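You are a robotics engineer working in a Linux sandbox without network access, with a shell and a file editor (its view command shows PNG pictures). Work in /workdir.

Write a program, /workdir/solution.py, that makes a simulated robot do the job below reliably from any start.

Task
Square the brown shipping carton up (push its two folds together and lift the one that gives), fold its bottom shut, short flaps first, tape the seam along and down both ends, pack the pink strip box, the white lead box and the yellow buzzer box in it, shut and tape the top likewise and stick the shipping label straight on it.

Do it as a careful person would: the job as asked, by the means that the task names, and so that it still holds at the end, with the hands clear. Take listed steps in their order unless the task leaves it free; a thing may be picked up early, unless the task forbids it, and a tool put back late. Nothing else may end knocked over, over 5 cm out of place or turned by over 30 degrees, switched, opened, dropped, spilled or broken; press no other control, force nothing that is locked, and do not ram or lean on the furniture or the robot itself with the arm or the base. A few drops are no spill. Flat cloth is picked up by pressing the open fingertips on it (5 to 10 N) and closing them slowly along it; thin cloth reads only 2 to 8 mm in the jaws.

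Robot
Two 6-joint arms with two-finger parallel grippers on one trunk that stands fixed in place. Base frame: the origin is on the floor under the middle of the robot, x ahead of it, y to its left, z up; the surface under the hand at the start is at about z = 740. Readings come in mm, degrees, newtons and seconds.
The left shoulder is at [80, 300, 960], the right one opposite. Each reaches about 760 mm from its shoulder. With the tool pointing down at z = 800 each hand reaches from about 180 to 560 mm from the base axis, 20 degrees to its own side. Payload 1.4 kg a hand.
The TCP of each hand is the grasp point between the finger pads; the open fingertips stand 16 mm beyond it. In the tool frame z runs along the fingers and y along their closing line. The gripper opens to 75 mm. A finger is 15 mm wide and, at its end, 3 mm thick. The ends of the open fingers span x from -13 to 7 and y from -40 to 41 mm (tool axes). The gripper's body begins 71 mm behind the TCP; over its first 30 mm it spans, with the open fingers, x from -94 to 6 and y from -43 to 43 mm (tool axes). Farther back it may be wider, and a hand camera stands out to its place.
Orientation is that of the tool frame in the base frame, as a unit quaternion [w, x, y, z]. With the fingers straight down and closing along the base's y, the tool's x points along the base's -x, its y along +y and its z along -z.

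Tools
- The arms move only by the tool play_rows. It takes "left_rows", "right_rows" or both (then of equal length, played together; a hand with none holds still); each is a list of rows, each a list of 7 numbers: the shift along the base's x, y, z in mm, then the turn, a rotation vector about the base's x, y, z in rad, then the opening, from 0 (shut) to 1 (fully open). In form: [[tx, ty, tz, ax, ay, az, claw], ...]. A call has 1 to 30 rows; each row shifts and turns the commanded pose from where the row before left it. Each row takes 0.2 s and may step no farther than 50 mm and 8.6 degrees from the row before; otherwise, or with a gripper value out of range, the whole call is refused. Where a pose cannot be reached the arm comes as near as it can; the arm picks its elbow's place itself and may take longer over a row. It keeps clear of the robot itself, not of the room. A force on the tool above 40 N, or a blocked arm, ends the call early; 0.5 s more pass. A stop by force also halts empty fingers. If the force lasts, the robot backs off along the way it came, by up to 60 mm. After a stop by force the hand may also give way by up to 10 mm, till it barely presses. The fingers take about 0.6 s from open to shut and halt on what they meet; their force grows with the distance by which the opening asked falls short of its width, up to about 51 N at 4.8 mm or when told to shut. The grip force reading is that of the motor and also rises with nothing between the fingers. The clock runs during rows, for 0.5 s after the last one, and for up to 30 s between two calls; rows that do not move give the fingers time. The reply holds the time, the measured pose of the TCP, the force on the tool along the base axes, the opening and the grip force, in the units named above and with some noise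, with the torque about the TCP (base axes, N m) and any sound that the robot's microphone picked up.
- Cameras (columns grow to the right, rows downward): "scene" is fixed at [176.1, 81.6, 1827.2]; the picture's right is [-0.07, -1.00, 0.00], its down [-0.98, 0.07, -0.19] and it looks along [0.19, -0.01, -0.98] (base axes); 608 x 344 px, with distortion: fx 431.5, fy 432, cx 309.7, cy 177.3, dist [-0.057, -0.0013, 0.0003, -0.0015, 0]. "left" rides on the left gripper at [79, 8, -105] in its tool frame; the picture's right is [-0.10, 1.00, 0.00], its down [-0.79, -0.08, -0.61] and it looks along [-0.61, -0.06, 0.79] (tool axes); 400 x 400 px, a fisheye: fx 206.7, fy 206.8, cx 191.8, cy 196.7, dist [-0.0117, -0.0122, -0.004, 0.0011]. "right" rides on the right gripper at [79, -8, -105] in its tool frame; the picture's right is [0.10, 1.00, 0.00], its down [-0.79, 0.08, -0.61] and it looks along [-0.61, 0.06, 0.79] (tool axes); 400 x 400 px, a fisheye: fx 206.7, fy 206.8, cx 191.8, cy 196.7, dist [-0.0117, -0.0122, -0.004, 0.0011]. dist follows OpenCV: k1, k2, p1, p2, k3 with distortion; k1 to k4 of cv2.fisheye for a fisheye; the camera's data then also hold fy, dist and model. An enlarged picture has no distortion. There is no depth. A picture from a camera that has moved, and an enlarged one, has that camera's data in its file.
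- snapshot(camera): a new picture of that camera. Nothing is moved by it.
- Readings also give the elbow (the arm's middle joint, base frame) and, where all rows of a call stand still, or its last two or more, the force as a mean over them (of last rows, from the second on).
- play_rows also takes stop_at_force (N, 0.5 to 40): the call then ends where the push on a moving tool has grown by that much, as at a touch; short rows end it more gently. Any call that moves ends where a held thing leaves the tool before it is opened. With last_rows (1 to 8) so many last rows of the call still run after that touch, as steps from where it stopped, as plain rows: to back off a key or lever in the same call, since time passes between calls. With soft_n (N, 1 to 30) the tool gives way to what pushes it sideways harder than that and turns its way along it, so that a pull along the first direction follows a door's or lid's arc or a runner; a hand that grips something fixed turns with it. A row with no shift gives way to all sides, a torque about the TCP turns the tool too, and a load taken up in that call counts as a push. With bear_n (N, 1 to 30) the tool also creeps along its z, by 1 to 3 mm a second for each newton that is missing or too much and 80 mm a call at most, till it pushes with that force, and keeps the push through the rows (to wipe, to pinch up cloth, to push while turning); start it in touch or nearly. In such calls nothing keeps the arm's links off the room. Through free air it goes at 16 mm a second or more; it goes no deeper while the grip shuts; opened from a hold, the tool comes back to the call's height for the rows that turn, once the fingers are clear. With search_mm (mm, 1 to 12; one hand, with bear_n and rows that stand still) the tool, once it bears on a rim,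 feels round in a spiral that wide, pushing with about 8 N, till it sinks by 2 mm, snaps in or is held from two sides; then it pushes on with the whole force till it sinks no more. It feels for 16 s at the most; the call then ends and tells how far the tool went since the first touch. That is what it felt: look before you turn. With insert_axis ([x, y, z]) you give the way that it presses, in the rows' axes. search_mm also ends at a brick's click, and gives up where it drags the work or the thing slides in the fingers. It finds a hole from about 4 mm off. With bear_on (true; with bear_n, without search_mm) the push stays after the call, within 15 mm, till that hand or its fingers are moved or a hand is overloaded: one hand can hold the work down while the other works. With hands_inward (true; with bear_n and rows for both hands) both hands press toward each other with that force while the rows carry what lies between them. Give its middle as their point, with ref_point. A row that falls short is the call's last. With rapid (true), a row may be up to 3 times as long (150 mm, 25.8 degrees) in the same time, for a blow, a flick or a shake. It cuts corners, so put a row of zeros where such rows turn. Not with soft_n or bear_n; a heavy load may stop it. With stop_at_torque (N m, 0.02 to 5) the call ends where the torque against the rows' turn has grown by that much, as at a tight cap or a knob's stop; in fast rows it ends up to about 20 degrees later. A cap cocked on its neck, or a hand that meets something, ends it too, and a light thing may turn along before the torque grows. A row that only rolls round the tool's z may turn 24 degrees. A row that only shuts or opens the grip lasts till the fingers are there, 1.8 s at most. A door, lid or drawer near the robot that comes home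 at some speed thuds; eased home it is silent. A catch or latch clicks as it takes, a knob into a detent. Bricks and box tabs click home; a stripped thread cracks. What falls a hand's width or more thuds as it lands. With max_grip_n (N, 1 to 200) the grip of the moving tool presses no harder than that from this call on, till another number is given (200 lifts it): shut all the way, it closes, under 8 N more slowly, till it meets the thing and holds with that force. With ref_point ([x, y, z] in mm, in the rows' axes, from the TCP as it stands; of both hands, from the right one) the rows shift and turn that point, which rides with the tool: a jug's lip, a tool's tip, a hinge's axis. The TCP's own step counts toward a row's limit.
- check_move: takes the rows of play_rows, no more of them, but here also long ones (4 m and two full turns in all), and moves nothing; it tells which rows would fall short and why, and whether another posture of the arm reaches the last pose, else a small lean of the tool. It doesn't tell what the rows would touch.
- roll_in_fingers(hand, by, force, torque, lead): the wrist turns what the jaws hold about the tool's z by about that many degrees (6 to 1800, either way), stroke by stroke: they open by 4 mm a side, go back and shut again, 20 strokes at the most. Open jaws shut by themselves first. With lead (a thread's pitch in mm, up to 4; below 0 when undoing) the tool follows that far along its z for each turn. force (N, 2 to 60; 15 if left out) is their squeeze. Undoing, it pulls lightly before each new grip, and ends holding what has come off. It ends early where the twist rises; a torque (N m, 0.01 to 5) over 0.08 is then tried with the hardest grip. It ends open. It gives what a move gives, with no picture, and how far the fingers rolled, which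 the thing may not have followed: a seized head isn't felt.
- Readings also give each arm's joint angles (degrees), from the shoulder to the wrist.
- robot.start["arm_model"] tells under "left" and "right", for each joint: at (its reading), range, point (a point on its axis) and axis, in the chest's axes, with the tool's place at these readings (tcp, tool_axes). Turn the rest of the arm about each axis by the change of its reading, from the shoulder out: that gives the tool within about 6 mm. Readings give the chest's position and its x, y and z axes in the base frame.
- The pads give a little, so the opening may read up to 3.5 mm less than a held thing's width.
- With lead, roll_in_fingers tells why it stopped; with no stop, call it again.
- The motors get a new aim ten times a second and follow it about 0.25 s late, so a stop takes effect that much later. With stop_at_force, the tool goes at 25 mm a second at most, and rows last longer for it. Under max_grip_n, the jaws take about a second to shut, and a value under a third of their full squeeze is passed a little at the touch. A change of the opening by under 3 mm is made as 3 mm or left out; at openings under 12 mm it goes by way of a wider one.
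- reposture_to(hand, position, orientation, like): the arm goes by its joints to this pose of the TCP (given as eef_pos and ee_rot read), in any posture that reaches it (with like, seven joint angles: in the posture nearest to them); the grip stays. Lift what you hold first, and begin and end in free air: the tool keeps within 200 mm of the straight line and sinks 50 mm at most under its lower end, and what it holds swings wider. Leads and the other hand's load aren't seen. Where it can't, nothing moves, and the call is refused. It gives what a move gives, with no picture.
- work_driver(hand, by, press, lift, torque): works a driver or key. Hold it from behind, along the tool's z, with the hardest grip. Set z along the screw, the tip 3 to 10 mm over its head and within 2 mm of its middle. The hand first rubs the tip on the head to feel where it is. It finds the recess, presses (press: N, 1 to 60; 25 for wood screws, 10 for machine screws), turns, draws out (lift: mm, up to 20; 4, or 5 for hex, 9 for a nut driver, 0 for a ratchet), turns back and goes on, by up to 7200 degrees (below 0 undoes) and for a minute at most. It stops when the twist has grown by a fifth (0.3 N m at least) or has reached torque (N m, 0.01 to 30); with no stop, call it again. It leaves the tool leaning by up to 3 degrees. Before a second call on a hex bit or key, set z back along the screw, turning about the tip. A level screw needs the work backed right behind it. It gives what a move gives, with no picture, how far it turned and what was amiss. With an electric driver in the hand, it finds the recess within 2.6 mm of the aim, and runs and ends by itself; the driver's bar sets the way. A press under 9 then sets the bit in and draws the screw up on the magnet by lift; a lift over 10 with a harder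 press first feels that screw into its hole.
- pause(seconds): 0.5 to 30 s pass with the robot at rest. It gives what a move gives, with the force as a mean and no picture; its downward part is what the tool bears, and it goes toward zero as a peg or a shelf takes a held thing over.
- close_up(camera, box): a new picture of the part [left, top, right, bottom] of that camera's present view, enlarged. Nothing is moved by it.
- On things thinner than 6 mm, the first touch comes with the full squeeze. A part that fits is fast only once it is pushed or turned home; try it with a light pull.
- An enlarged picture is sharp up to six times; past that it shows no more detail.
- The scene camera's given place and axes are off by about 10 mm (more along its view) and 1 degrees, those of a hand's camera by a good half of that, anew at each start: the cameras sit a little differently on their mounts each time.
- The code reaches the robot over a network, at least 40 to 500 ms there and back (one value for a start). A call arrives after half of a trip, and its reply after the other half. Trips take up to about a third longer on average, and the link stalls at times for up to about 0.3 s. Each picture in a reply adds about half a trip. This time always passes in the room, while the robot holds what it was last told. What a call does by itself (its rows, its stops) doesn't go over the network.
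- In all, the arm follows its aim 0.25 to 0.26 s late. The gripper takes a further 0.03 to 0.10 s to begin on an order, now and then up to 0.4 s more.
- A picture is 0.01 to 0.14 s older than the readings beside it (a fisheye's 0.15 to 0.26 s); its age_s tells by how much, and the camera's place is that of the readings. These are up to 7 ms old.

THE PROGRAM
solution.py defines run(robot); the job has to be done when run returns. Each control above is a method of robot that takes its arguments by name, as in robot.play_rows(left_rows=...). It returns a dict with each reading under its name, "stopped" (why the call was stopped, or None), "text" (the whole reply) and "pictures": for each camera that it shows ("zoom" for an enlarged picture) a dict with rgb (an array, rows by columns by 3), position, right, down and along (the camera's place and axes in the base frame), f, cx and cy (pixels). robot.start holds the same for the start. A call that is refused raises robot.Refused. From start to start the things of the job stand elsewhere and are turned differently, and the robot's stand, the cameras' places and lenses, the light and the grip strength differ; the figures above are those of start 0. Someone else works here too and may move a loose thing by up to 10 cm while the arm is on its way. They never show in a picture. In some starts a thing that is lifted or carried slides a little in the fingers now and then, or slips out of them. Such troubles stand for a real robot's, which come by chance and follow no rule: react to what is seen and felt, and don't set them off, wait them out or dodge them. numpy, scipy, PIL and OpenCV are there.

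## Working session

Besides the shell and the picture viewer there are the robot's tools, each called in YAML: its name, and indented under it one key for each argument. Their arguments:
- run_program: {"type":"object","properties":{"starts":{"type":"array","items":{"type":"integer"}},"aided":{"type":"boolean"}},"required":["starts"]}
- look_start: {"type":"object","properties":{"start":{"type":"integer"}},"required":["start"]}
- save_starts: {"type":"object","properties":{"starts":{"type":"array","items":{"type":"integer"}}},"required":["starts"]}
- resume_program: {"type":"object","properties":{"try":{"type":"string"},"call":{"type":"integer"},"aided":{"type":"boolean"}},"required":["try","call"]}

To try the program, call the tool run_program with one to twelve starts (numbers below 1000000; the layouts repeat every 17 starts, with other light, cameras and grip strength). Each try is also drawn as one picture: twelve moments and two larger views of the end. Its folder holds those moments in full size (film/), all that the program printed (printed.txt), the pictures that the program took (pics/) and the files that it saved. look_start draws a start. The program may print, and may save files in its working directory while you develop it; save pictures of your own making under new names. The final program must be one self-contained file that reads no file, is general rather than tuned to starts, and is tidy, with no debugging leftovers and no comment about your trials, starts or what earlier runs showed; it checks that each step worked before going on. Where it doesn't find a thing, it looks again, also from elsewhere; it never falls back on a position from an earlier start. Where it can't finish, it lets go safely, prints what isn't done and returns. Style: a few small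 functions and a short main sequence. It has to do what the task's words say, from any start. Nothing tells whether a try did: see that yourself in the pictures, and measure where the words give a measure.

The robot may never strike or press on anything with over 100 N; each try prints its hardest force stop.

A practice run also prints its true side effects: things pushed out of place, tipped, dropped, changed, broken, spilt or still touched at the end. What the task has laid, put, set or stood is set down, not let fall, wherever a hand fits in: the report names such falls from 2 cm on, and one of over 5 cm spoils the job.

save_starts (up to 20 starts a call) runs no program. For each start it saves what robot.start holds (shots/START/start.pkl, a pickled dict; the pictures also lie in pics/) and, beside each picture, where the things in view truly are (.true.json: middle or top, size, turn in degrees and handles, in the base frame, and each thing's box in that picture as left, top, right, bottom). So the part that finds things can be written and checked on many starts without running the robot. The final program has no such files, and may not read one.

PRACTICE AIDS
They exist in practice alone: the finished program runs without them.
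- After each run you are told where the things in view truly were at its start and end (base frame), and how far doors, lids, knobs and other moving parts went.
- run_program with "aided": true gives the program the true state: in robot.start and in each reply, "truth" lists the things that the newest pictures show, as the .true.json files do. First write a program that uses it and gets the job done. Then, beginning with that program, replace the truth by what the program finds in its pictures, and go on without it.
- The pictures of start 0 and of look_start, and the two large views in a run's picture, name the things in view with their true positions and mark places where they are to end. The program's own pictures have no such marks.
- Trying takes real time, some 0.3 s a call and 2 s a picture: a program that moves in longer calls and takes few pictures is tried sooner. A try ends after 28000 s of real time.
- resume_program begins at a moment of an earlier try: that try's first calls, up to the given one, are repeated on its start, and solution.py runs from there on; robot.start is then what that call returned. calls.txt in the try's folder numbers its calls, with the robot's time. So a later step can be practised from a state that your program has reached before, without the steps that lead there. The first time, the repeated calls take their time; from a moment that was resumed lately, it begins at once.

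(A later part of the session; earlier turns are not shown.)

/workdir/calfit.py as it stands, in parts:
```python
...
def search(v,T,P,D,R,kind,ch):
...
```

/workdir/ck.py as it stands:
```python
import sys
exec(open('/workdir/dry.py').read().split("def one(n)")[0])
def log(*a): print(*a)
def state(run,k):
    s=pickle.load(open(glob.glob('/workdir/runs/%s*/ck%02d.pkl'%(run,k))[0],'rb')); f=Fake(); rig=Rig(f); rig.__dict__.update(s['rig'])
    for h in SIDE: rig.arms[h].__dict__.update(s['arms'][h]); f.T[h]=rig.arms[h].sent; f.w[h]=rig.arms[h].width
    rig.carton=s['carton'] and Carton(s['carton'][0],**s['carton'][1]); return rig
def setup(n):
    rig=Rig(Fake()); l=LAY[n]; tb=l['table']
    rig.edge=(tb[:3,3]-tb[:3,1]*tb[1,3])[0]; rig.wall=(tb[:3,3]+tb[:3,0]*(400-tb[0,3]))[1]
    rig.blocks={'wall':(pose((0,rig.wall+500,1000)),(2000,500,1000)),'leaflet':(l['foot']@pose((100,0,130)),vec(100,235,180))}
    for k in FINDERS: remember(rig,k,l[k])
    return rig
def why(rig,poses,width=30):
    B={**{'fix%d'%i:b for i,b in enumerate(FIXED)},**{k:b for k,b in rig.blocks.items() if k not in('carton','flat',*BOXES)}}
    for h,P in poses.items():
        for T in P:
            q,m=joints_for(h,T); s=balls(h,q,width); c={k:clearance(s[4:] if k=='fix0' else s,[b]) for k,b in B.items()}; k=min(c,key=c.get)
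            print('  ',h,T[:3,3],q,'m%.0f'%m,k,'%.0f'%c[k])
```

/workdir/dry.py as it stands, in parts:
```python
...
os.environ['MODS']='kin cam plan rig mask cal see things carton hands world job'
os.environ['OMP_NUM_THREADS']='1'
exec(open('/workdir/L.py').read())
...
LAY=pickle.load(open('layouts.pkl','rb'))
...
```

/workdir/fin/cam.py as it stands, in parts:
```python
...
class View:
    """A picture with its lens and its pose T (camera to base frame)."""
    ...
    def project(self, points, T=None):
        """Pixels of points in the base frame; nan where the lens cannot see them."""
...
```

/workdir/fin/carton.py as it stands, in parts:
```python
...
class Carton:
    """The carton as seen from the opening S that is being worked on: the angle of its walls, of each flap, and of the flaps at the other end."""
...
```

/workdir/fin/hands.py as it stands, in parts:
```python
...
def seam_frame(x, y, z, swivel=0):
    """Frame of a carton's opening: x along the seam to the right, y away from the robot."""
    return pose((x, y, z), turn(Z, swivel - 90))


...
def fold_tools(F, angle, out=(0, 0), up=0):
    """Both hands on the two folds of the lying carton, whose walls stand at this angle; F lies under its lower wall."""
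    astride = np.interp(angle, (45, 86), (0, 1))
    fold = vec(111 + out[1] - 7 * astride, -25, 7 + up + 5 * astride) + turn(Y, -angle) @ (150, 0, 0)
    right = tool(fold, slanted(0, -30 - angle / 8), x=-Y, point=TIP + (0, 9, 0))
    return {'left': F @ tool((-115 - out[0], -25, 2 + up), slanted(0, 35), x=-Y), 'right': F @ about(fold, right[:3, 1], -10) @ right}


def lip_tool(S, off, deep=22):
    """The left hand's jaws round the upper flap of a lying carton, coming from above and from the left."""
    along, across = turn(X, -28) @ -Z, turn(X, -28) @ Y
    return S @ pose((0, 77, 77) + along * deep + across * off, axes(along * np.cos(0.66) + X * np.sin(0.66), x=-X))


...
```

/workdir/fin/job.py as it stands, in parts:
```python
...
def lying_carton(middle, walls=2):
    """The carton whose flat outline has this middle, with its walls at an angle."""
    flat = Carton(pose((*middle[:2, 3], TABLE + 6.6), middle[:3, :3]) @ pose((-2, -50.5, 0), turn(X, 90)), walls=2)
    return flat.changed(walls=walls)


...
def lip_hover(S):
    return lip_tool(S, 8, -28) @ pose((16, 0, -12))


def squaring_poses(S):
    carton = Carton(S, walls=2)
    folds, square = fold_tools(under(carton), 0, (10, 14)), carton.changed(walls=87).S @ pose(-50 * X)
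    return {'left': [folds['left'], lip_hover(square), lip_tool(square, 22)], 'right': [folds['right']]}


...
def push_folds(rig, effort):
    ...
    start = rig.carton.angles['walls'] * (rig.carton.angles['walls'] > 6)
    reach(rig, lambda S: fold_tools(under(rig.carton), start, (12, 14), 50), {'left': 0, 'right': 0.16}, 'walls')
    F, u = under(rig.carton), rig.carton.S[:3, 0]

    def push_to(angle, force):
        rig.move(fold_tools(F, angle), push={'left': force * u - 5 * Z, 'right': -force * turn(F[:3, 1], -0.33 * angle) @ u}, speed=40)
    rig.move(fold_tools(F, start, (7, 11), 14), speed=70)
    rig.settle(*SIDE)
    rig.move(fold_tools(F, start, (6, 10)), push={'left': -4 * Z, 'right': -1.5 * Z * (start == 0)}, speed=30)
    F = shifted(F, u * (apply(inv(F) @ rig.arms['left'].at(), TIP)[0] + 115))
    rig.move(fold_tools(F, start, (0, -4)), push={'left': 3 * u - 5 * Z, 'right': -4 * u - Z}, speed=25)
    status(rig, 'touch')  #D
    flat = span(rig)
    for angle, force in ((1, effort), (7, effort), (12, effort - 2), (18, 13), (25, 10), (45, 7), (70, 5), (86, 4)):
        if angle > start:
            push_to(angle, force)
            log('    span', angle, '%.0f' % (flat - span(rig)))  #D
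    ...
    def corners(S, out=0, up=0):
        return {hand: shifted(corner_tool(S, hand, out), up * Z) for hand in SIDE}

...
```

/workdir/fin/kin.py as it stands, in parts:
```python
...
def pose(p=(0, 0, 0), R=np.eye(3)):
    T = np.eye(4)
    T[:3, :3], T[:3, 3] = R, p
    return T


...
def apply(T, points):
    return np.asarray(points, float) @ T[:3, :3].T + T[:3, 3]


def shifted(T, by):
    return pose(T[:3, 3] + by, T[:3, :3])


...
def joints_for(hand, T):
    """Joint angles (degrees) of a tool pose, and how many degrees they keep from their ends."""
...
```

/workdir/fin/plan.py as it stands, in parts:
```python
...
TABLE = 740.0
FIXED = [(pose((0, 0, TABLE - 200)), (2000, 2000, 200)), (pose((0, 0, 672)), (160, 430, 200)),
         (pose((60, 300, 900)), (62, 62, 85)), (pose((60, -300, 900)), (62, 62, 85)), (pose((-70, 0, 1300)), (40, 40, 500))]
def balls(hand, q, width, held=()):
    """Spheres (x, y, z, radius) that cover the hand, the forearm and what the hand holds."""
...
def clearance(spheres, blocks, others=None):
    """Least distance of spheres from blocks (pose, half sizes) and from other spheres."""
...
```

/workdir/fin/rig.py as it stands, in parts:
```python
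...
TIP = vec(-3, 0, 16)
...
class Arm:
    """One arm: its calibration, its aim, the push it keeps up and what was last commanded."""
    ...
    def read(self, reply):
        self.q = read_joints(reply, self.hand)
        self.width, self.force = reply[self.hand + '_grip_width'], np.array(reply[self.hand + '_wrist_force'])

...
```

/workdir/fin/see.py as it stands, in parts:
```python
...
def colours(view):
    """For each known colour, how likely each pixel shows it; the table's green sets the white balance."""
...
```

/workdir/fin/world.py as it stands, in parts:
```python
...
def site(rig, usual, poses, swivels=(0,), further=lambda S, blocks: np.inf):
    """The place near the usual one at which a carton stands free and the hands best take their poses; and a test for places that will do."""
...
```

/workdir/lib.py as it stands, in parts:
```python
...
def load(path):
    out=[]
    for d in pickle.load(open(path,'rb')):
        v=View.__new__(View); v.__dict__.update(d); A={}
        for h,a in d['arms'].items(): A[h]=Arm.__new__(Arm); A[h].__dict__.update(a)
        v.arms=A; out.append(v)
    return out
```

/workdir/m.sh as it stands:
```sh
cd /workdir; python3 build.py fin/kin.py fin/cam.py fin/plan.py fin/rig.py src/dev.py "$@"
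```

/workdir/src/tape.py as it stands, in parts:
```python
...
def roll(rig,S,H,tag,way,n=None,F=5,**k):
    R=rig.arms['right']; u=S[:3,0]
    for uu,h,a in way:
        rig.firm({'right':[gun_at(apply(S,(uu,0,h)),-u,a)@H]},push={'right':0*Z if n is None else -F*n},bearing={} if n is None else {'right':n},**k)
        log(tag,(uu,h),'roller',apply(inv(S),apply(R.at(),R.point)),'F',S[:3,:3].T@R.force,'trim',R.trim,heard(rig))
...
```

```bash
cd /workdir; cat > /tmp/a.py <<'E'
exec(open('/workdir/L.py').read())
np.set_printoptions(precision=0,suppress=True,linewidth=200)
P=pickle.load(open('runs/115_start0/probe.pkl','rb'))
for hand,name,T,text in P:
    m=re.search(r"\(row (\d+): ([^;]*); short by ([\d.]+)",text)
    if not m or 'body' not in m[2]: continue
    k=int(m[1]); U=shifted(T,-X*(9*(k-1)-float(m[3]))); q=joints_for(hand,U)[0]; s=balls(hand,q,0)
    c=[clearance(s[i:i+1],FIXED[1:]) for i in range(len(s))]; i=int(np.argmin(c))
    print(hand[0],name,apply(U,TIP),'row',k,'clear %.0f ball %d'%(c[i],i),s[i],'blk',int(np.argmin([clearance(s[i:i+1],[b]) for b in FIXED[1:]])))
E
python3 /tmp/a.py
```

```text
l fold [267.  40. 750.] row 17 clear 3 ball 18 [185. 116. 845.  22.] blk 0
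l end [227.  40. 750.] row 21 clear 18 ball 12 [199. 108. 826.  21.] blk 0
l fold [174.  40. 800.] row 27 clear -1 ball 13 [180. 121. 867.  21.] blk 0
l fold [174.  40. 860.] row 27 clear 6 ball 0 [174.  46. 865.   8.] blk 0
l end [205.  40. 860.] row 23 clear 27 ball 3 [199.  57. 883.  13.] blk 0
l fold [266. 130. 750.] row 17 clear 2 ball 18 [184. 206. 845.  22.] blk 0
l end [227. 130. 750.] row 21 clear 18 ball 12 [199. 198. 826.  21.] blk 0
l nat [245. 130. 750.] row 19 clear 4 ball 18 [186. 248. 814.  22.] blk 0
l fold [174. 130. 800.] row 27 clear -1 ball 13 [180. 211. 867.  21.] blk 0
l end [227. 130. 800.] row 21 clear 18 ball 12 [199. 198. 876.  21.] blk 0
l nat [239. 130. 800.] row 20 clear -2 ball 18 [180. 248. 864.  22.] blk 0
l fold [173. 130. 860.] row 27 clear 5 ball 0 [173. 136. 865.   8.] blk 0
l end [205. 130. 860.] row 23 clear 27 ball 3 [199. 147. 883.  13.] blk 0
l nat [204. 130. 860.] row 24 clear 1 ball 18 [145. 248. 924.  22.] blk 1
l nat [187. 130. 920.] row 26 clear -16 ball 18 [128. 248. 984.  22.] blk 1
l fold [269. 210. 750.] row 16 clear 5 ball 18 [187. 286. 845.  22.] blk 0
l down [194. 210. 750.] row 25 clear -23 ball 18 [112. 218. 871.  22.] blk 0
l end [227. 210. 750.] row 21 clear 18 ball 14 [199. 253. 851.  21.] blk 0
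l nat [245. 210. 750.] row 19 clear 4 ball 18 [186. 328. 814.  22.] blk 0
l fold [209. 210. 800.] row 23 clear -17 ball 18 [127. 286. 895.  22.] blk 1
l down [173. 210. 800.] row 27 clear -2 ball 18 [ 91. 218. 921.  22.] blk 1
l end [227. 210. 800.] row 21 clear 18 ball 12 [199. 278. 876.  21.] blk 0
l nat [239. 210. 800.] row 20 clear -2 ball 18 [180. 328. 864.  22.] blk 0
l fold [231. 210. 860.] row 21 clear 5 ball 18 [149. 286. 955.  22.] blk 1
l end [205. 210. 860.] row 23 clear 27 ball 3 [199. 227. 883.  13.] blk 0
l nat [204. 210. 860.] row 24 clear 1 ball 18 [145. 328. 924.  22.] blk 1
l fold [211. 210. 920.] row 23 clear 8 ball 18 [ 129.  286. 1015.   22.] blk 1
l end [182. 210. 920.] row 26 clear 13 ball 12 [154. 278. 996.  21.] blk 1
l nat [176. 210. 920.] row 27 clear -23 ball 18 [117. 328. 984.  22.] blk 1
l fold [269. 290. 750.] row 16 clear 5 ball 18 [187. 366. 845.  22.] blk 0
l down [208. 290. 750.] row 23 clear -23 ball 18 [126. 298. 871.  22.] blk 0
l nat [245. 290. 750.] row 19 clear 4 ball 18 [186. 408. 814.  22.] blk 0
l fold [173. 290. 800.] row 27 clear -18 ball 18 [ 91. 366. 895.  22.] blk 1
l down [229. 290. 800.] row 21 clear 3 ball 18 [147. 298. 921.  22.] blk 1
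l nat [239. 290. 800.] row 20 clear -2 ball 18 [180. 408. 864.  22.] blk 0
l fold [173. 290. 860.] row 27 clear -18 ball 18 [ 91. 366. 955.  22.] blk 1
l down [225. 290. 860.] row 21 clear -1 ball 18 [143. 298. 981.  22.] blk 1
l nat [204. 290. 860.] row 24 clear 14 ball 12 [157. 316. 951.  21.] blk 1
l down [176. 290. 920.] row 27 clear 34 ball 18 [  94.  298. 1041.   22.] blk 1
l nat [198. 290. 920.] row 24 clear 18 ball 12 [ 151.  316. 1011.   21.] blk 1
l fold [174. 400. 750.] row 27 clear -0 ball 12 [180. 436. 850.  21.] blk 0
l down [174. 400. 750.] row 27 clear -23 ball 18 [ 92. 408. 871.  22.] blk 0
l nat [243. 400. 750.] row 19 clear 15 ball 12 [196. 426. 841.  21.] blk 0
l fold [173. 400. 800.] row 27 clear 3 ball 5 [180. 421. 851.  17.] blk 0
l down [173. 400. 800.] row 27 clear 3 ball 4 [180. 412. 854.  17.] blk 0
l nat [239. 400. 800.] row 20 clear 16 ball 12 [192. 426. 891.  21.] blk 0
l fold [173. 400. 860.] row 27 clear 5 ball 0 [173. 406. 865.   8.] blk 0
l nat [204. 400. 860.] row 24 clear 23 ball 3 [194. 406. 886.  13.] blk 0
r fold [ 267. -130.  750.] row 17 clear 3 ball 18 [ 185. -206.  845.   22.] blk 0
r down [ 174. -130.  750.] row 27 clear -23 ball 18 [  92. -138.  871.   22.] blk 0
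r end [ 227. -130.  750.] row 21 clear 18 ball 13 [ 199. -198.  826.   21.] blk 0
r nat [ 244. -130.  750.] row 19 clear 3 ball 18 [ 185. -248.  814.   22.] blk 0
r fold [ 173. -130.  800.] row 27 clear -2 ball 12 [ 179. -211.  867.   21.] blk 0
r down [ 173. -130.  800.] row 27 clear 3 ball 4 [ 180. -118.  854.   17.] blk 0
r end [ 227. -130.  800.] row 21 clear 18 ball 13 [ 199. -198.  876.   21.] blk 0
r nat [ 239. -130.  800.] row 20 clear -2 ball 18 [ 180. -248.  864.   22.] blk 0
r fold [ 173. -130.  860.] row 27 clear 5 ball 0 [ 173. -132.  867.    8.] blk 0
r end [ 205. -130.  860.] row 23 clear 27 ball 2 [ 199. -147.  883.   13.] blk 0
r nat [ 202. -130.  860.] row 24 clear -1 ball 18 [ 143. -248.  924.   22.] blk 2
r nat [ 186. -130.  920.] row 26 clear -17 ball 18 [ 127. -248.  984.   22.] blk 2
r fold [ 266. -290.  750.] row 17 clear 2 ball 18 [ 184. -366.  845.   22.] blk 0
r down [ 207. -290.  750.] row 23 clear -23 ball 18 [ 125. -298.  871.   22.] blk 0
r nat [ 244. -290.  750.] row 19 clear 3 ball 18 [ 185. -408.  814.   22.] blk 0
r fold [ 174. -290.  800.] row 27 clear -18 ball 18 [  92. -366.  895.   22.] blk 2
r down [ 228. -290.  800.] row 21 clear 2 ball 18 [ 146. -298.  921.   22.] blk 2
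r nat [ 239. -290.  800.] row 20 clear -2 ball 18 [ 180. -408.  864.   22.] blk 0
r fold [ 174. -290.  860.] row 27 clear -18 ball 18 [  92. -366.  955.   22.] blk 2
r down [ 223. -290.  860.] row 22 clear -3 ball 18 [ 141. -298.  981.   22.] blk 2
r nat [ 202. -290.  860.] row 24 clear 12 ball 13 [ 155. -316.  951.   21.] blk 2
r down [ 174. -290.  920.] row 27 clear 34 ball 18 [  92. -298. 1041.   22.] blk 2
r nat [ 198. -290.  920.] row 24 clear 18 ball 13 [ 151. -316. 1011.   21.] blk 2
```

```bash
cd /workdir; python3 - <<'E'
s=open('fin/plan.py').read()
s=s.replace("(pose((0, 0, 672)), (160, 430, 200))","(pose((0, 0, 672)), (182, 430, 200))")
open('fin/plan.py','w').write(s)
s=open('fin/job.py').read()
s=s.replace("""    return {'left': [folds['left'], lip_hover(square), lip_tool(square, 22)], 'right': [folds['right']]}""",
"""    return {'left': [folds['left'], lip_hover(square), lip_hover(square @ pose(-18 * X)), lip_tool(square, 22)], 'right': [folds['right']]}""")
s=s.replace("fold_tools(F, start, (6, 10)), push={'left': -4 * Z","fold_tools(F, start, (6, 10), 1.5), push={'left': -4 * Z")
open('fin/job.py','w').write(s)
E
cat dall.sh; tail -8 dry.py; time bash dall.sh 2>&1 | cut -c1-150 | head -120
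```

```text
cd /workdir; (python3 dry.py 0 1 2 3 4 5 6 7 8 > /tmp/a.txt &  python3 dry.py 9 10 11 12 13 14 15 16 > /tmp/b.txt; wait); cat /tmp/a.txt /tmp/b.txt | sed 's/np.float64//; s/array//' | cut -c1-110 > /tmp/all.txt
awk '/^####/{printf "\n%s:",$3;next} /^= /{st=$2;next} /^end t/{next} /^(parking|gun stand|label grip)/{if($NF>=9.5)next} /^site/{if($NF>=10 && ($2=="(0," || $2=="(-10,"))next} {printf " [%s] %s;",substr(st,1,8),$0}' /tmp/all.txt; echo
        except Exception: log(traceback.format_exc()[-700:]); k=-1
        if len(OUT)>m: OUT.insert(m,'= %s cpu %.0f t %.0f'%(step.__name__,time.process_time()-t,rig.robot.t))
        if k<0: break
    log('end t %.0f calls %d'%(rig.robot.t,rig.robot.n))
    o=[x for i,x in enumerate(OUT) if not(i and x[:12]==OUT[i-1][:12] and x[0] in 'UT')]
    print('\n'.join(o),flush=True)
if __name__=='__main__':
    for n in sys.argv[1:]: one(int(n))

0: [draw_fla] site (0, 20, 14) worth 8; [square_u]     span 1 20; [square_u]     span 7 40; [square_u]     span 12 60; [square_u]     span 18 80; [squ
1: [draw_fla] site (-30, -20, 7) worth 8; [square_u]     span 1 20; [square_u]     span 7 40; [square_u]     span 12 60; [square_u]     span 18 80; [s
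2: [square_u]     span 1 20; [square_u]     span 7 40; [square_u]     span 12 60; [square_u]     span 18 80; [square_u]     span 25 100; [square_u]   
3: [square_u]     span 1 20; [square_u]     span 7 40; [square_u]     span 12 60; [square_u]     span 18 80; [square_u]     span 25 100; [square_u]   
4: [draw_fla] site (-60, -40, 0) worth 9; [square_u]     span 1 20; [square_u]     span 7 40; [square_u]     span 12 60; [square_u]     span 18 80; [s
5: [clear_si] parking pink (180, 0, 0, 0) 10 (300, 355, 300) 7; [square_u]     span 1 20; [square_u]     span 7 40; [square_u]     span 12 60; [square
6: [square_u]     span 1 20; [square_u]     span 7 40; [square_u]     span 12 60; [square_u]     span 18 80; [square_u]     span 25 100; [square_u]   
7: [draw_fla] site (-60, -40, 0) worth 9; [square_u]     span 1 20; [square_u]     span 7 40; [square_u]     span 12 60; [square_u]     span 18 80; [s
8: [square_u]     span 1 20; [square_u]     span 7 40; [square_u]     span 12 60; [square_u]     span 18 80; [square_u]     span 25 100; [square_u]   
9: [draw_fla] site (-60, -40, 0) worth 9; [square_u]     span 1 20; [square_u]     span 7 40; [square_u]     span 12 60; [square_u]     span 18 80; [s
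10: [square_u]     span 1 20; [square_u]     span 7 40; [square_u]     span 12 60; [square_u]     span 18 80; [square_u]     span 25 100; [square_u]  
11: [draw_fla] site (-40, -60, 0) worth 10; [square_u]     span 1 20; [square_u]     span 7 40; [square_u]     span 12 60; [square_u]     span 18 80; 
12: [square_u]     span 1 20; [square_u]     span 7 40; [square_u]     span 12 60; [square_u]     span 18 80; [square_u]     span 25 100; [square_u]  
13: [square_u]     span 1 20; [square_u]     span 7 40; [square_u]     span 12 60; [square_u]     span 18 80; [square_u]     span 25 100; [square_u]  
14: [square_u]     span 1 20; [square_u]     span 7 40; [square_u]     span 12 60; [square_u]     span 18 80; [square_u]     span 25 100; [square_u]  
15: [draw_fla] site (-70, -20, 0) worth 0; [square_u]     span 1 20; [square_u]     span 7 40; [square_u]     span 12 60; [square_u]     span 18 80; [
16: [square_u]     span 1 20; [square_u]     span 7 40; [square_u]     span 12 60; [square_u]     span 18 80; [square_u]     span 25 100; [square_u]  
real	0m53.874s
user	1m37.774s
sys	0m0.060s
```

```bash
cd /workdir; cat > dall.sh <<'E'
cd /workdir; (python3 dry.py 0 1 2 3 4 5 6 7 8 > /tmp/a.txt &  python3 dry.py 9 10 11 12 13 14 15 16 > /tmp/b.txt; wait); cat /tmp/a.txt /tmp/b.txt | sed 's/np.float64//; s/array//' | grep -v "^    " | cut -c1-110 > /tmp/all.txt
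bash dshow.sh
E
cat > dshow.sh <<'E'
grep -v "^    " /tmp/all.txt | awk '/^####/{printf "\n%s:",$3;next} /^= /{st=$2;next} /^end t/{next} /^(parking|gun stand|label grip)/{if($NF>=7)next} /^site/{if($NF>=8)next} {printf " [%s] %s;",substr(st,1,8),$0}'; echo
E
bash dshow.sh; cat > /tmp/a.py <<'E'
exec(open('/workdir/ck.py').read())
for n in (9,15,0,1):
    rig=setup(n); print(n,rig.edge,LAY[n]['foot'][:3,3],rig.wall)
    S,_=site(rig, lying_carton(seam_frame(400, -35, TABLE, 5)), squaring_poses, (0, 7, -7, 14)); why(rig,squaring_poses(S))
E
python3 /tmp/a.py
```

```text
0:
1:
2: [fold_top] UNREACHABLE left [472. 241. 912.] (([ 11.,  46.,  73.,  88., -66., 119.]), (-0.5995643490599321));
3: [fold_top] UNREACHABLE left [472. 241. 912.] (([ 11.,  46.,  73.,  88., -66., 119.]), (-0.5995643490599321));
4:
5:
6:
7:
8:
9: [tape_sea] site (-40, 0, 0) worth 2;
10:
11:
12:
13: [stick_la] label grip (0, 46) 4.752894452272699;
14:
15: [draw_fla] site (-70, -20, 0) worth 0; [stick_la] UNREACHABLE right [ 375. -147.  925.] (([  7.,  49.,  67.,  95.,  51., -39.]), (-7.252840926030586)); [stick_la] FAILED the right hand cannot reach its place;
16:
9 135.01207529383794 [480.  33. 740.] 555.8135717857681
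site (-60, -40, 0) worth 9
   left [294. 133. 755.] [-14.  29. 138.  -1. -33. -23.] m37 fix1 5
   left [180.  55. 916.] [-98. -14. 163. -19.  54.  38.] m12 fix1 18
   left [178.  72. 916.] [-99. -19. 166. -15.  55.  36.] m9 fix1 18
   left [232.  39. 905.] [-83.  -4. 163. -39.  42.  51.] m12 fix1 8
   right [ 328. -290.  756.] [-14.  31. 128.  21.  31. -17.] m47 fix0 19
15 132.64952024050515 [588.   3. 740.] 597.5278707088735
site (-70, -20, 0) worth 0
   left [284. 153. 755.] [-11.  28. 141.   0. -34. -19.] m34 fix1 -5
   left [170.  75. 916.] [-102.  -19.  165.  -12.   58.   33.] m10 fix1 18
   left [168.  92. 916.] [-104.  -25.  167.   -6.   59.   30.] m8 fix2 1
   left [222.  59. 905.] [-85. -10. 167. -36.  44.  49.] m8 fix1 8
   right [ 318. -270.  756.] [-11.  29. 133.  16.  31. -13.] m42 label -2
0 209.20942391839702 [610. 146. 740.] 654.2963305121206
site (0, 20, 14) worth 8
   left [303. 188. 755.] [ -2.  27. 144.  -5. -32. -25.] m31 fix1 2
   left [211.  84. 916.] [-91. -12. 159. -10.  60.  29.] m16 fix1 19
   left [205. 101. 916.] [-93. -17. 162.  -5.  61.  26.] m13 fix2 9
   left [265.  82. 905.] [-76.  -6. 163. -33.  48.  45.] m12 fix1 8
   right [ 438. -215.  756.] [  1.  49.  93.  37.  31. -15.] m51 label 6
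1 278.69696818176686 [745. -14. 740.] 607.4386538972584
site (-30, -20, 7) worth 8
   left [298. 152. 755.] [-10.  28. 142.  -4. -32. -26.] m33 fix1 3
   left [195.  60. 916.] [-95. -11. 159. -15.  57.  33.] m16 fix1 19
   left [191.  78. 916.] [-96. -15. 162. -11.  59.  31.] m13 fix1 19
   left [248.  51. 905.] [-80.  -3. 161. -36.  46.  48.] m14 fix1 8
   right [ 384. -264.  756.] [ -7.  39. 112.  29.  31. -16.] m57 label 2
```

```bash
cd /workdir; for d in runs/1{04,05,06,07,08,09,10,11,12,13,14}*; do echo -n "$(basename $d):$(ls $d/looks 2>/dev/null| grep -c carton) "; done; echo; cat > T.py <<'E'
import os
os.environ.setdefault('MODS','kin cam plan rig mask cal see things carton hands track'); os.environ['OMP_NUM_THREADS']='1'
exec(open('/workdir/L.py').read())
cv2.setNumThreads(1)
np.set_printoptions(precision=1,suppress=True,linewidth=200)
def case(f):
    s=pickle.load(open(f,'rb')); V=[]
    for d in s['views']:
        v=View.__new__(View); v.__dict__.update(d); v.arms={}
        for h,a in d['arms'].items(): v.arms[h]=Arm.__new__(Arm); v.arms[h].__dict__.update(a)
        V.append(v)
    s['views']=V; s['guess']=Carton(s['guess'][0],**s['guess'][1]); s['legs']=s['true'] and s['true'][2]; s['true']=s['true'] and Carton(s['true'][0],**s['true'][1]); s['name']=f.split('/')[-3].replace('_start','s')+'#'+str(int(f.split('/')[-1][:3])); return s
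def files(*pats): return [f for p in pats for f in sorted(glob.glob('/workdir/runs/%s*/looks/%s*_carton.pkl'%(p.split('#')[0].replace('s','_start'),'%03d'%int(p.split('#')[1]) if '#' in p else '')))]
def drawc(im,v,c,col,k):
    for q in c.corners():
        p=v.project(np.vstack([a+(b-a)*s for a,b in zip(q,np.roll(q,-1,0)) for s in np.linspace(0,1,8)]))
        for a,b in zip(p,p[1:]):
            if np.isfinite(a+b).all() and np.abs(a).max()<3000 and np.abs(b).max()<3000: cv2.line(im,tuple(int(x) for x in ((a+.5)*k-.5)*16),tuple(int(x) for x in ((b+.5)*k-.5)*16),col,1,cv2.LINE_AA,4)
def sheet(rows,W=1400,name='m'):
    lines=[[]]
    for r in rows:
        if sum(x.shape[1] for x in lines[-1])+r.shape[1]>W and lines[-1]: lines.append([])
        lines[-1].append(r)
    lines=[np.hstack(l) for l in lines]; W=max(l.shape[1] for l in lines)
    cv2.imwrite('/workdir/pics/%s.png'%name,np.vstack([np.pad(l,((0,0),(0,W-l.shape[1]),(0,0))) for l in lines])[...,::-1])
def panel(s,cs=(),H=300,mask=False,cams='slr'):
    ims=[]
    for v in s['views']:
        if v.camera[0] not in cams: continue
        k=H/v.rgb.shape[0]; im=v.rgb
        if mask: colours(v); im=(im*(0.5+0.5*v.free[...,None])).astype(np.uint8)
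        im=cv2.resize(im,None,fx=k,fy=k,interpolation=cv2.INTER_AREA if k<1 else cv2.INTER_CUBIC)
        for c,col in zip(cs,((0,255,255),(255,0,255),(255,255,0))): drawc(im,v,c,col,k)
        ims.append(im)
    im=np.ascontiguousarray(np.hstack(ims)); cv2.putText(im,s['name'],(4,18),0,0.5,(255,255,0),1); return im
E
cat > /tmp/a.py <<'E'
exec(open('/workdir/T.py').read())
F=files('114s8'); print(len(F))
for f in F:
    s=case(f); print(s['name'],s['step'],s['loose'],[(v.camera[0],v.rgb.shape[:2]) for v in s['views']])
sheet([panel(case(F[i]),H=340) for i in (1,3,5,9)])
E
python3 /tmp/a.py
```

```text
104_start0:5 104_start1:6 104_start7:0 105_start1:4 106_start1:2 107_start1:2 108_start1:2 109_start1:13 110_start1:4 111_start1:11 112_start1:17 113_start1:23 114_start0:17 114_start3:17 114_start8:16 114_start9:6 
16
114s8#10 03_square_up ('walls',) [('s', (346, 608)), ('l', (400, 400)), ('r', (400, 400))]
114s8#11 03_square_up ('walls',) [('s', (346, 608)), ('l', (400, 400)), ('r', (400, 400))]
114s8#12 04_stand_bottom_up ('walls',) [('s', (346, 608)), ('l', (400, 400)), ('r', (400, 400))]
114s8#13 04_stand_bottom_up ('walls',) [('s', (346, 608)), ('l', (400, 400)), ('r', (400, 400))]
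114s8#14 04_stand_bottom_up ('walls',) [('s', (346, 608)), ('l', (400, 400)), ('r', (400, 400))]
114s8#15 04_stand_bottom_up ('walls',) [('s', (346, 608)), ('l', (400, 400)), ('r', (400, 400))]
114s8#16 05_fold_bottom_short_flaps ('walls', 'left') [('s', (346, 608)), ('l', (400, 400)), ('r', (400, 400))]
114s8#17 05_fold_bottom_short_flaps ('walls', 'left') [('s', (346, 608)), ('l', (400, 400)), ('r', (400, 400))]
114s8#18 05_fold_bottom_short_flaps ('far',) [('s', (346, 608)), ('l', (400, 400)), ('r', (400, 400))]
114s8#19 05_fold_bottom_short_flaps ('walls', 'right') [('s', (346, 608)), ('l', (400, 400)), ('r', (400, 400))]
114s8#20 05_fold_bottom_short_flaps ('walls', 'right') [('s', (346, 608)), ('l', (400, 400)), ('r', (400, 400))]
114s8#21 06_fold_long_flaps () [('s', (346, 608)), ('l', (400, 400)), ('r', (400, 400))]
114s8#22 06_fold_long_flaps ('far', 'near') [('s', (346, 608)), ('l', (400, 400)), ('r', (400, 400))]
114s8#23 06_fold_long_flaps ('far', 'near') [('s', (346, 608)), ('l', (400, 400)), ('r', (400, 400))]
114s8#24 06_fold_long_flaps ('far', 'near') [('s', (346, 608)), ('l', (400, 400)), ('r', (400, 400))]
114s8#25 06_fold_long_flaps ('far', 'near') [('s', (346, 608)), ('l', (400, 400)), ('r', (400, 400))]
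```

View /workdir/pics/m.png

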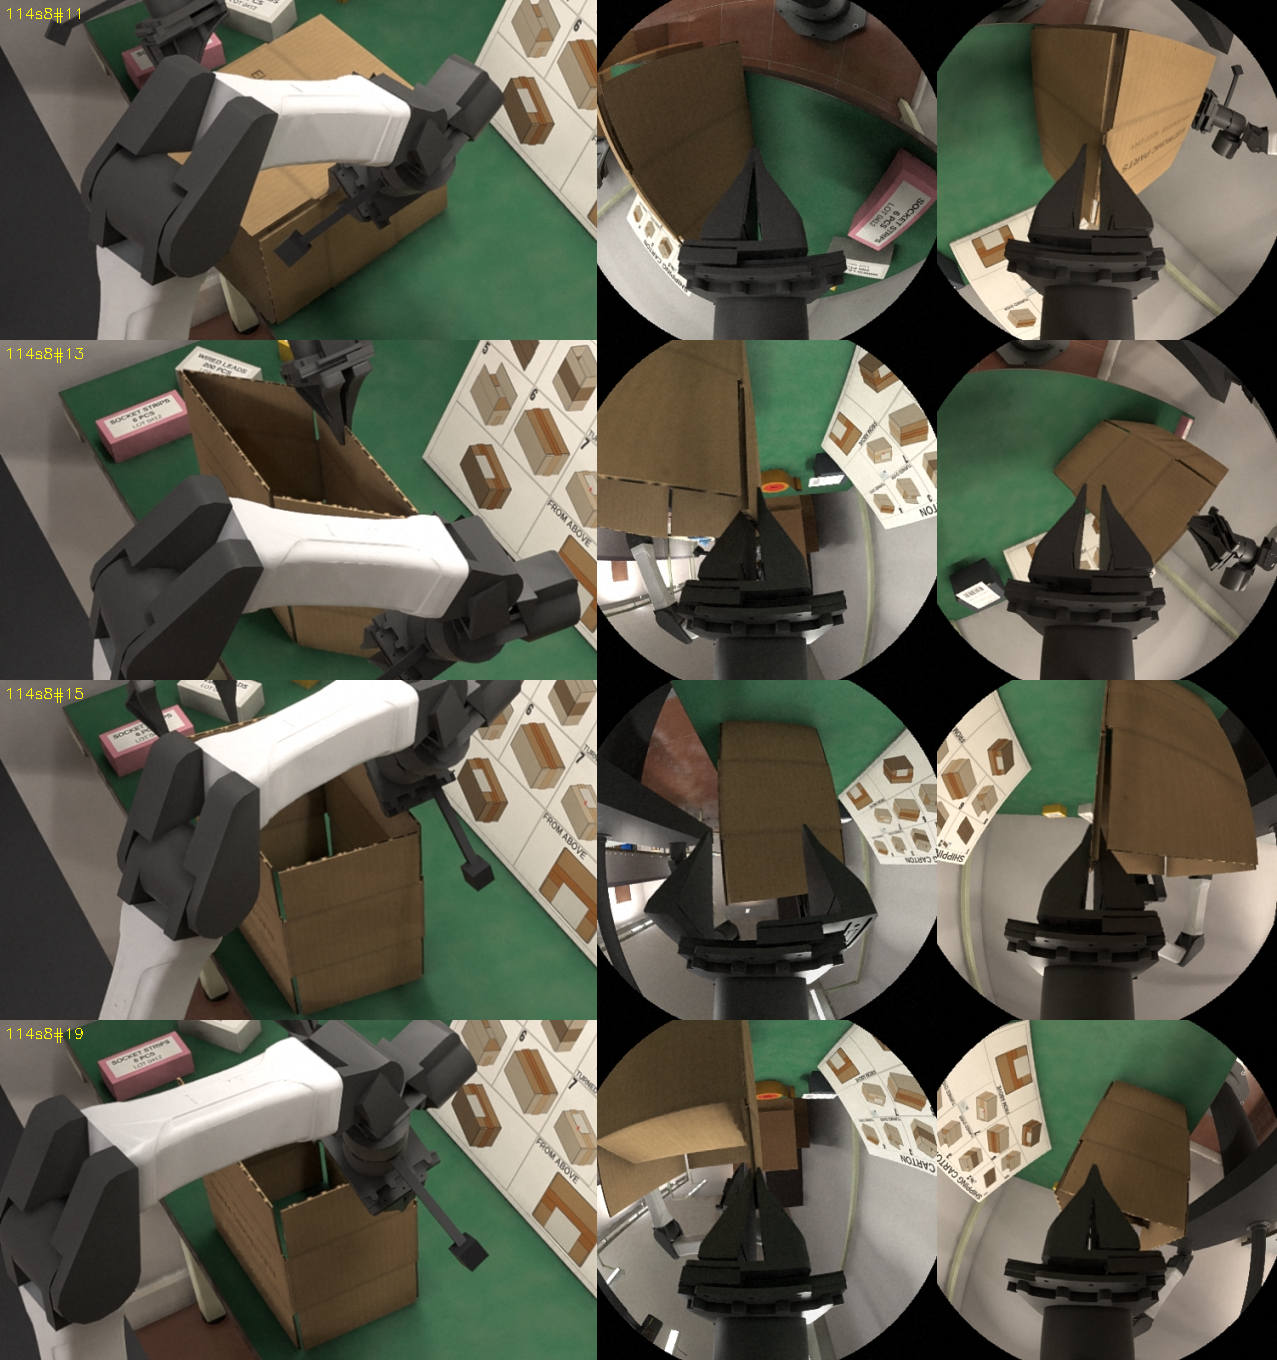

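```bash
cd /workdir; cat > /tmp/a.py <<'E'
exec(open('/workdir/T.py').read())
F=files('113s1'); C=[case(f) for f in F]
for s in C: print(s['name'],s['step'],s['loose'],''.join(v.camera[0] for v in s['views']),end=' | ')
sheet([panel(C[i],[C[i]['true']],H=330,mask=True) for i in (2,6,10,14)])
E
python3 /tmp/a.py
```

```text
113s1#43 09_pack () sl | 113s1#44 09_pack () sl | 113s1#47 09_pack () sl | 113s1#48 09_pack () sl | 113s1#51 09_pack () sl | 113s1#52 09_pack () sl | 113s1#54 10_fold_top_short_flaps ('walls', 'left', 'right') slr | 113s1#55 10_fold_top_short_flaps ('walls', 'left', 'right') slr | 113s1#56 10_fold_top_short_flaps ('far',) slr | 113s1#57 11_fold_long_flaps () slr | 113s1#58 11_fold_long_flaps () slr | 113s1#59 11_fold_long_flaps ('far', 'near') slr | 113s1#60 11_fold_long_flaps ('far', 'near') slr | 113s1#61 11_fold_long_flaps ('far', 'near') slr | 113s1#62 11_fold_long_flaps ('far', 'near') slr | 113s1#63 12_tape_seam () slr | 113s1#64 12_tape_seam () slr | 113s1#66 12_tape_seam ('near', 'far') sl | 113s1#67 12_tape_seam ('near', 'far') sl | 113s1#71 12_tape_seam ('near', 'far') s | 113s1#73 14_stick_label () slr | 113s1#74 14_stick_label () slr | 113s1#77 14_stick_label () slr | 
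```

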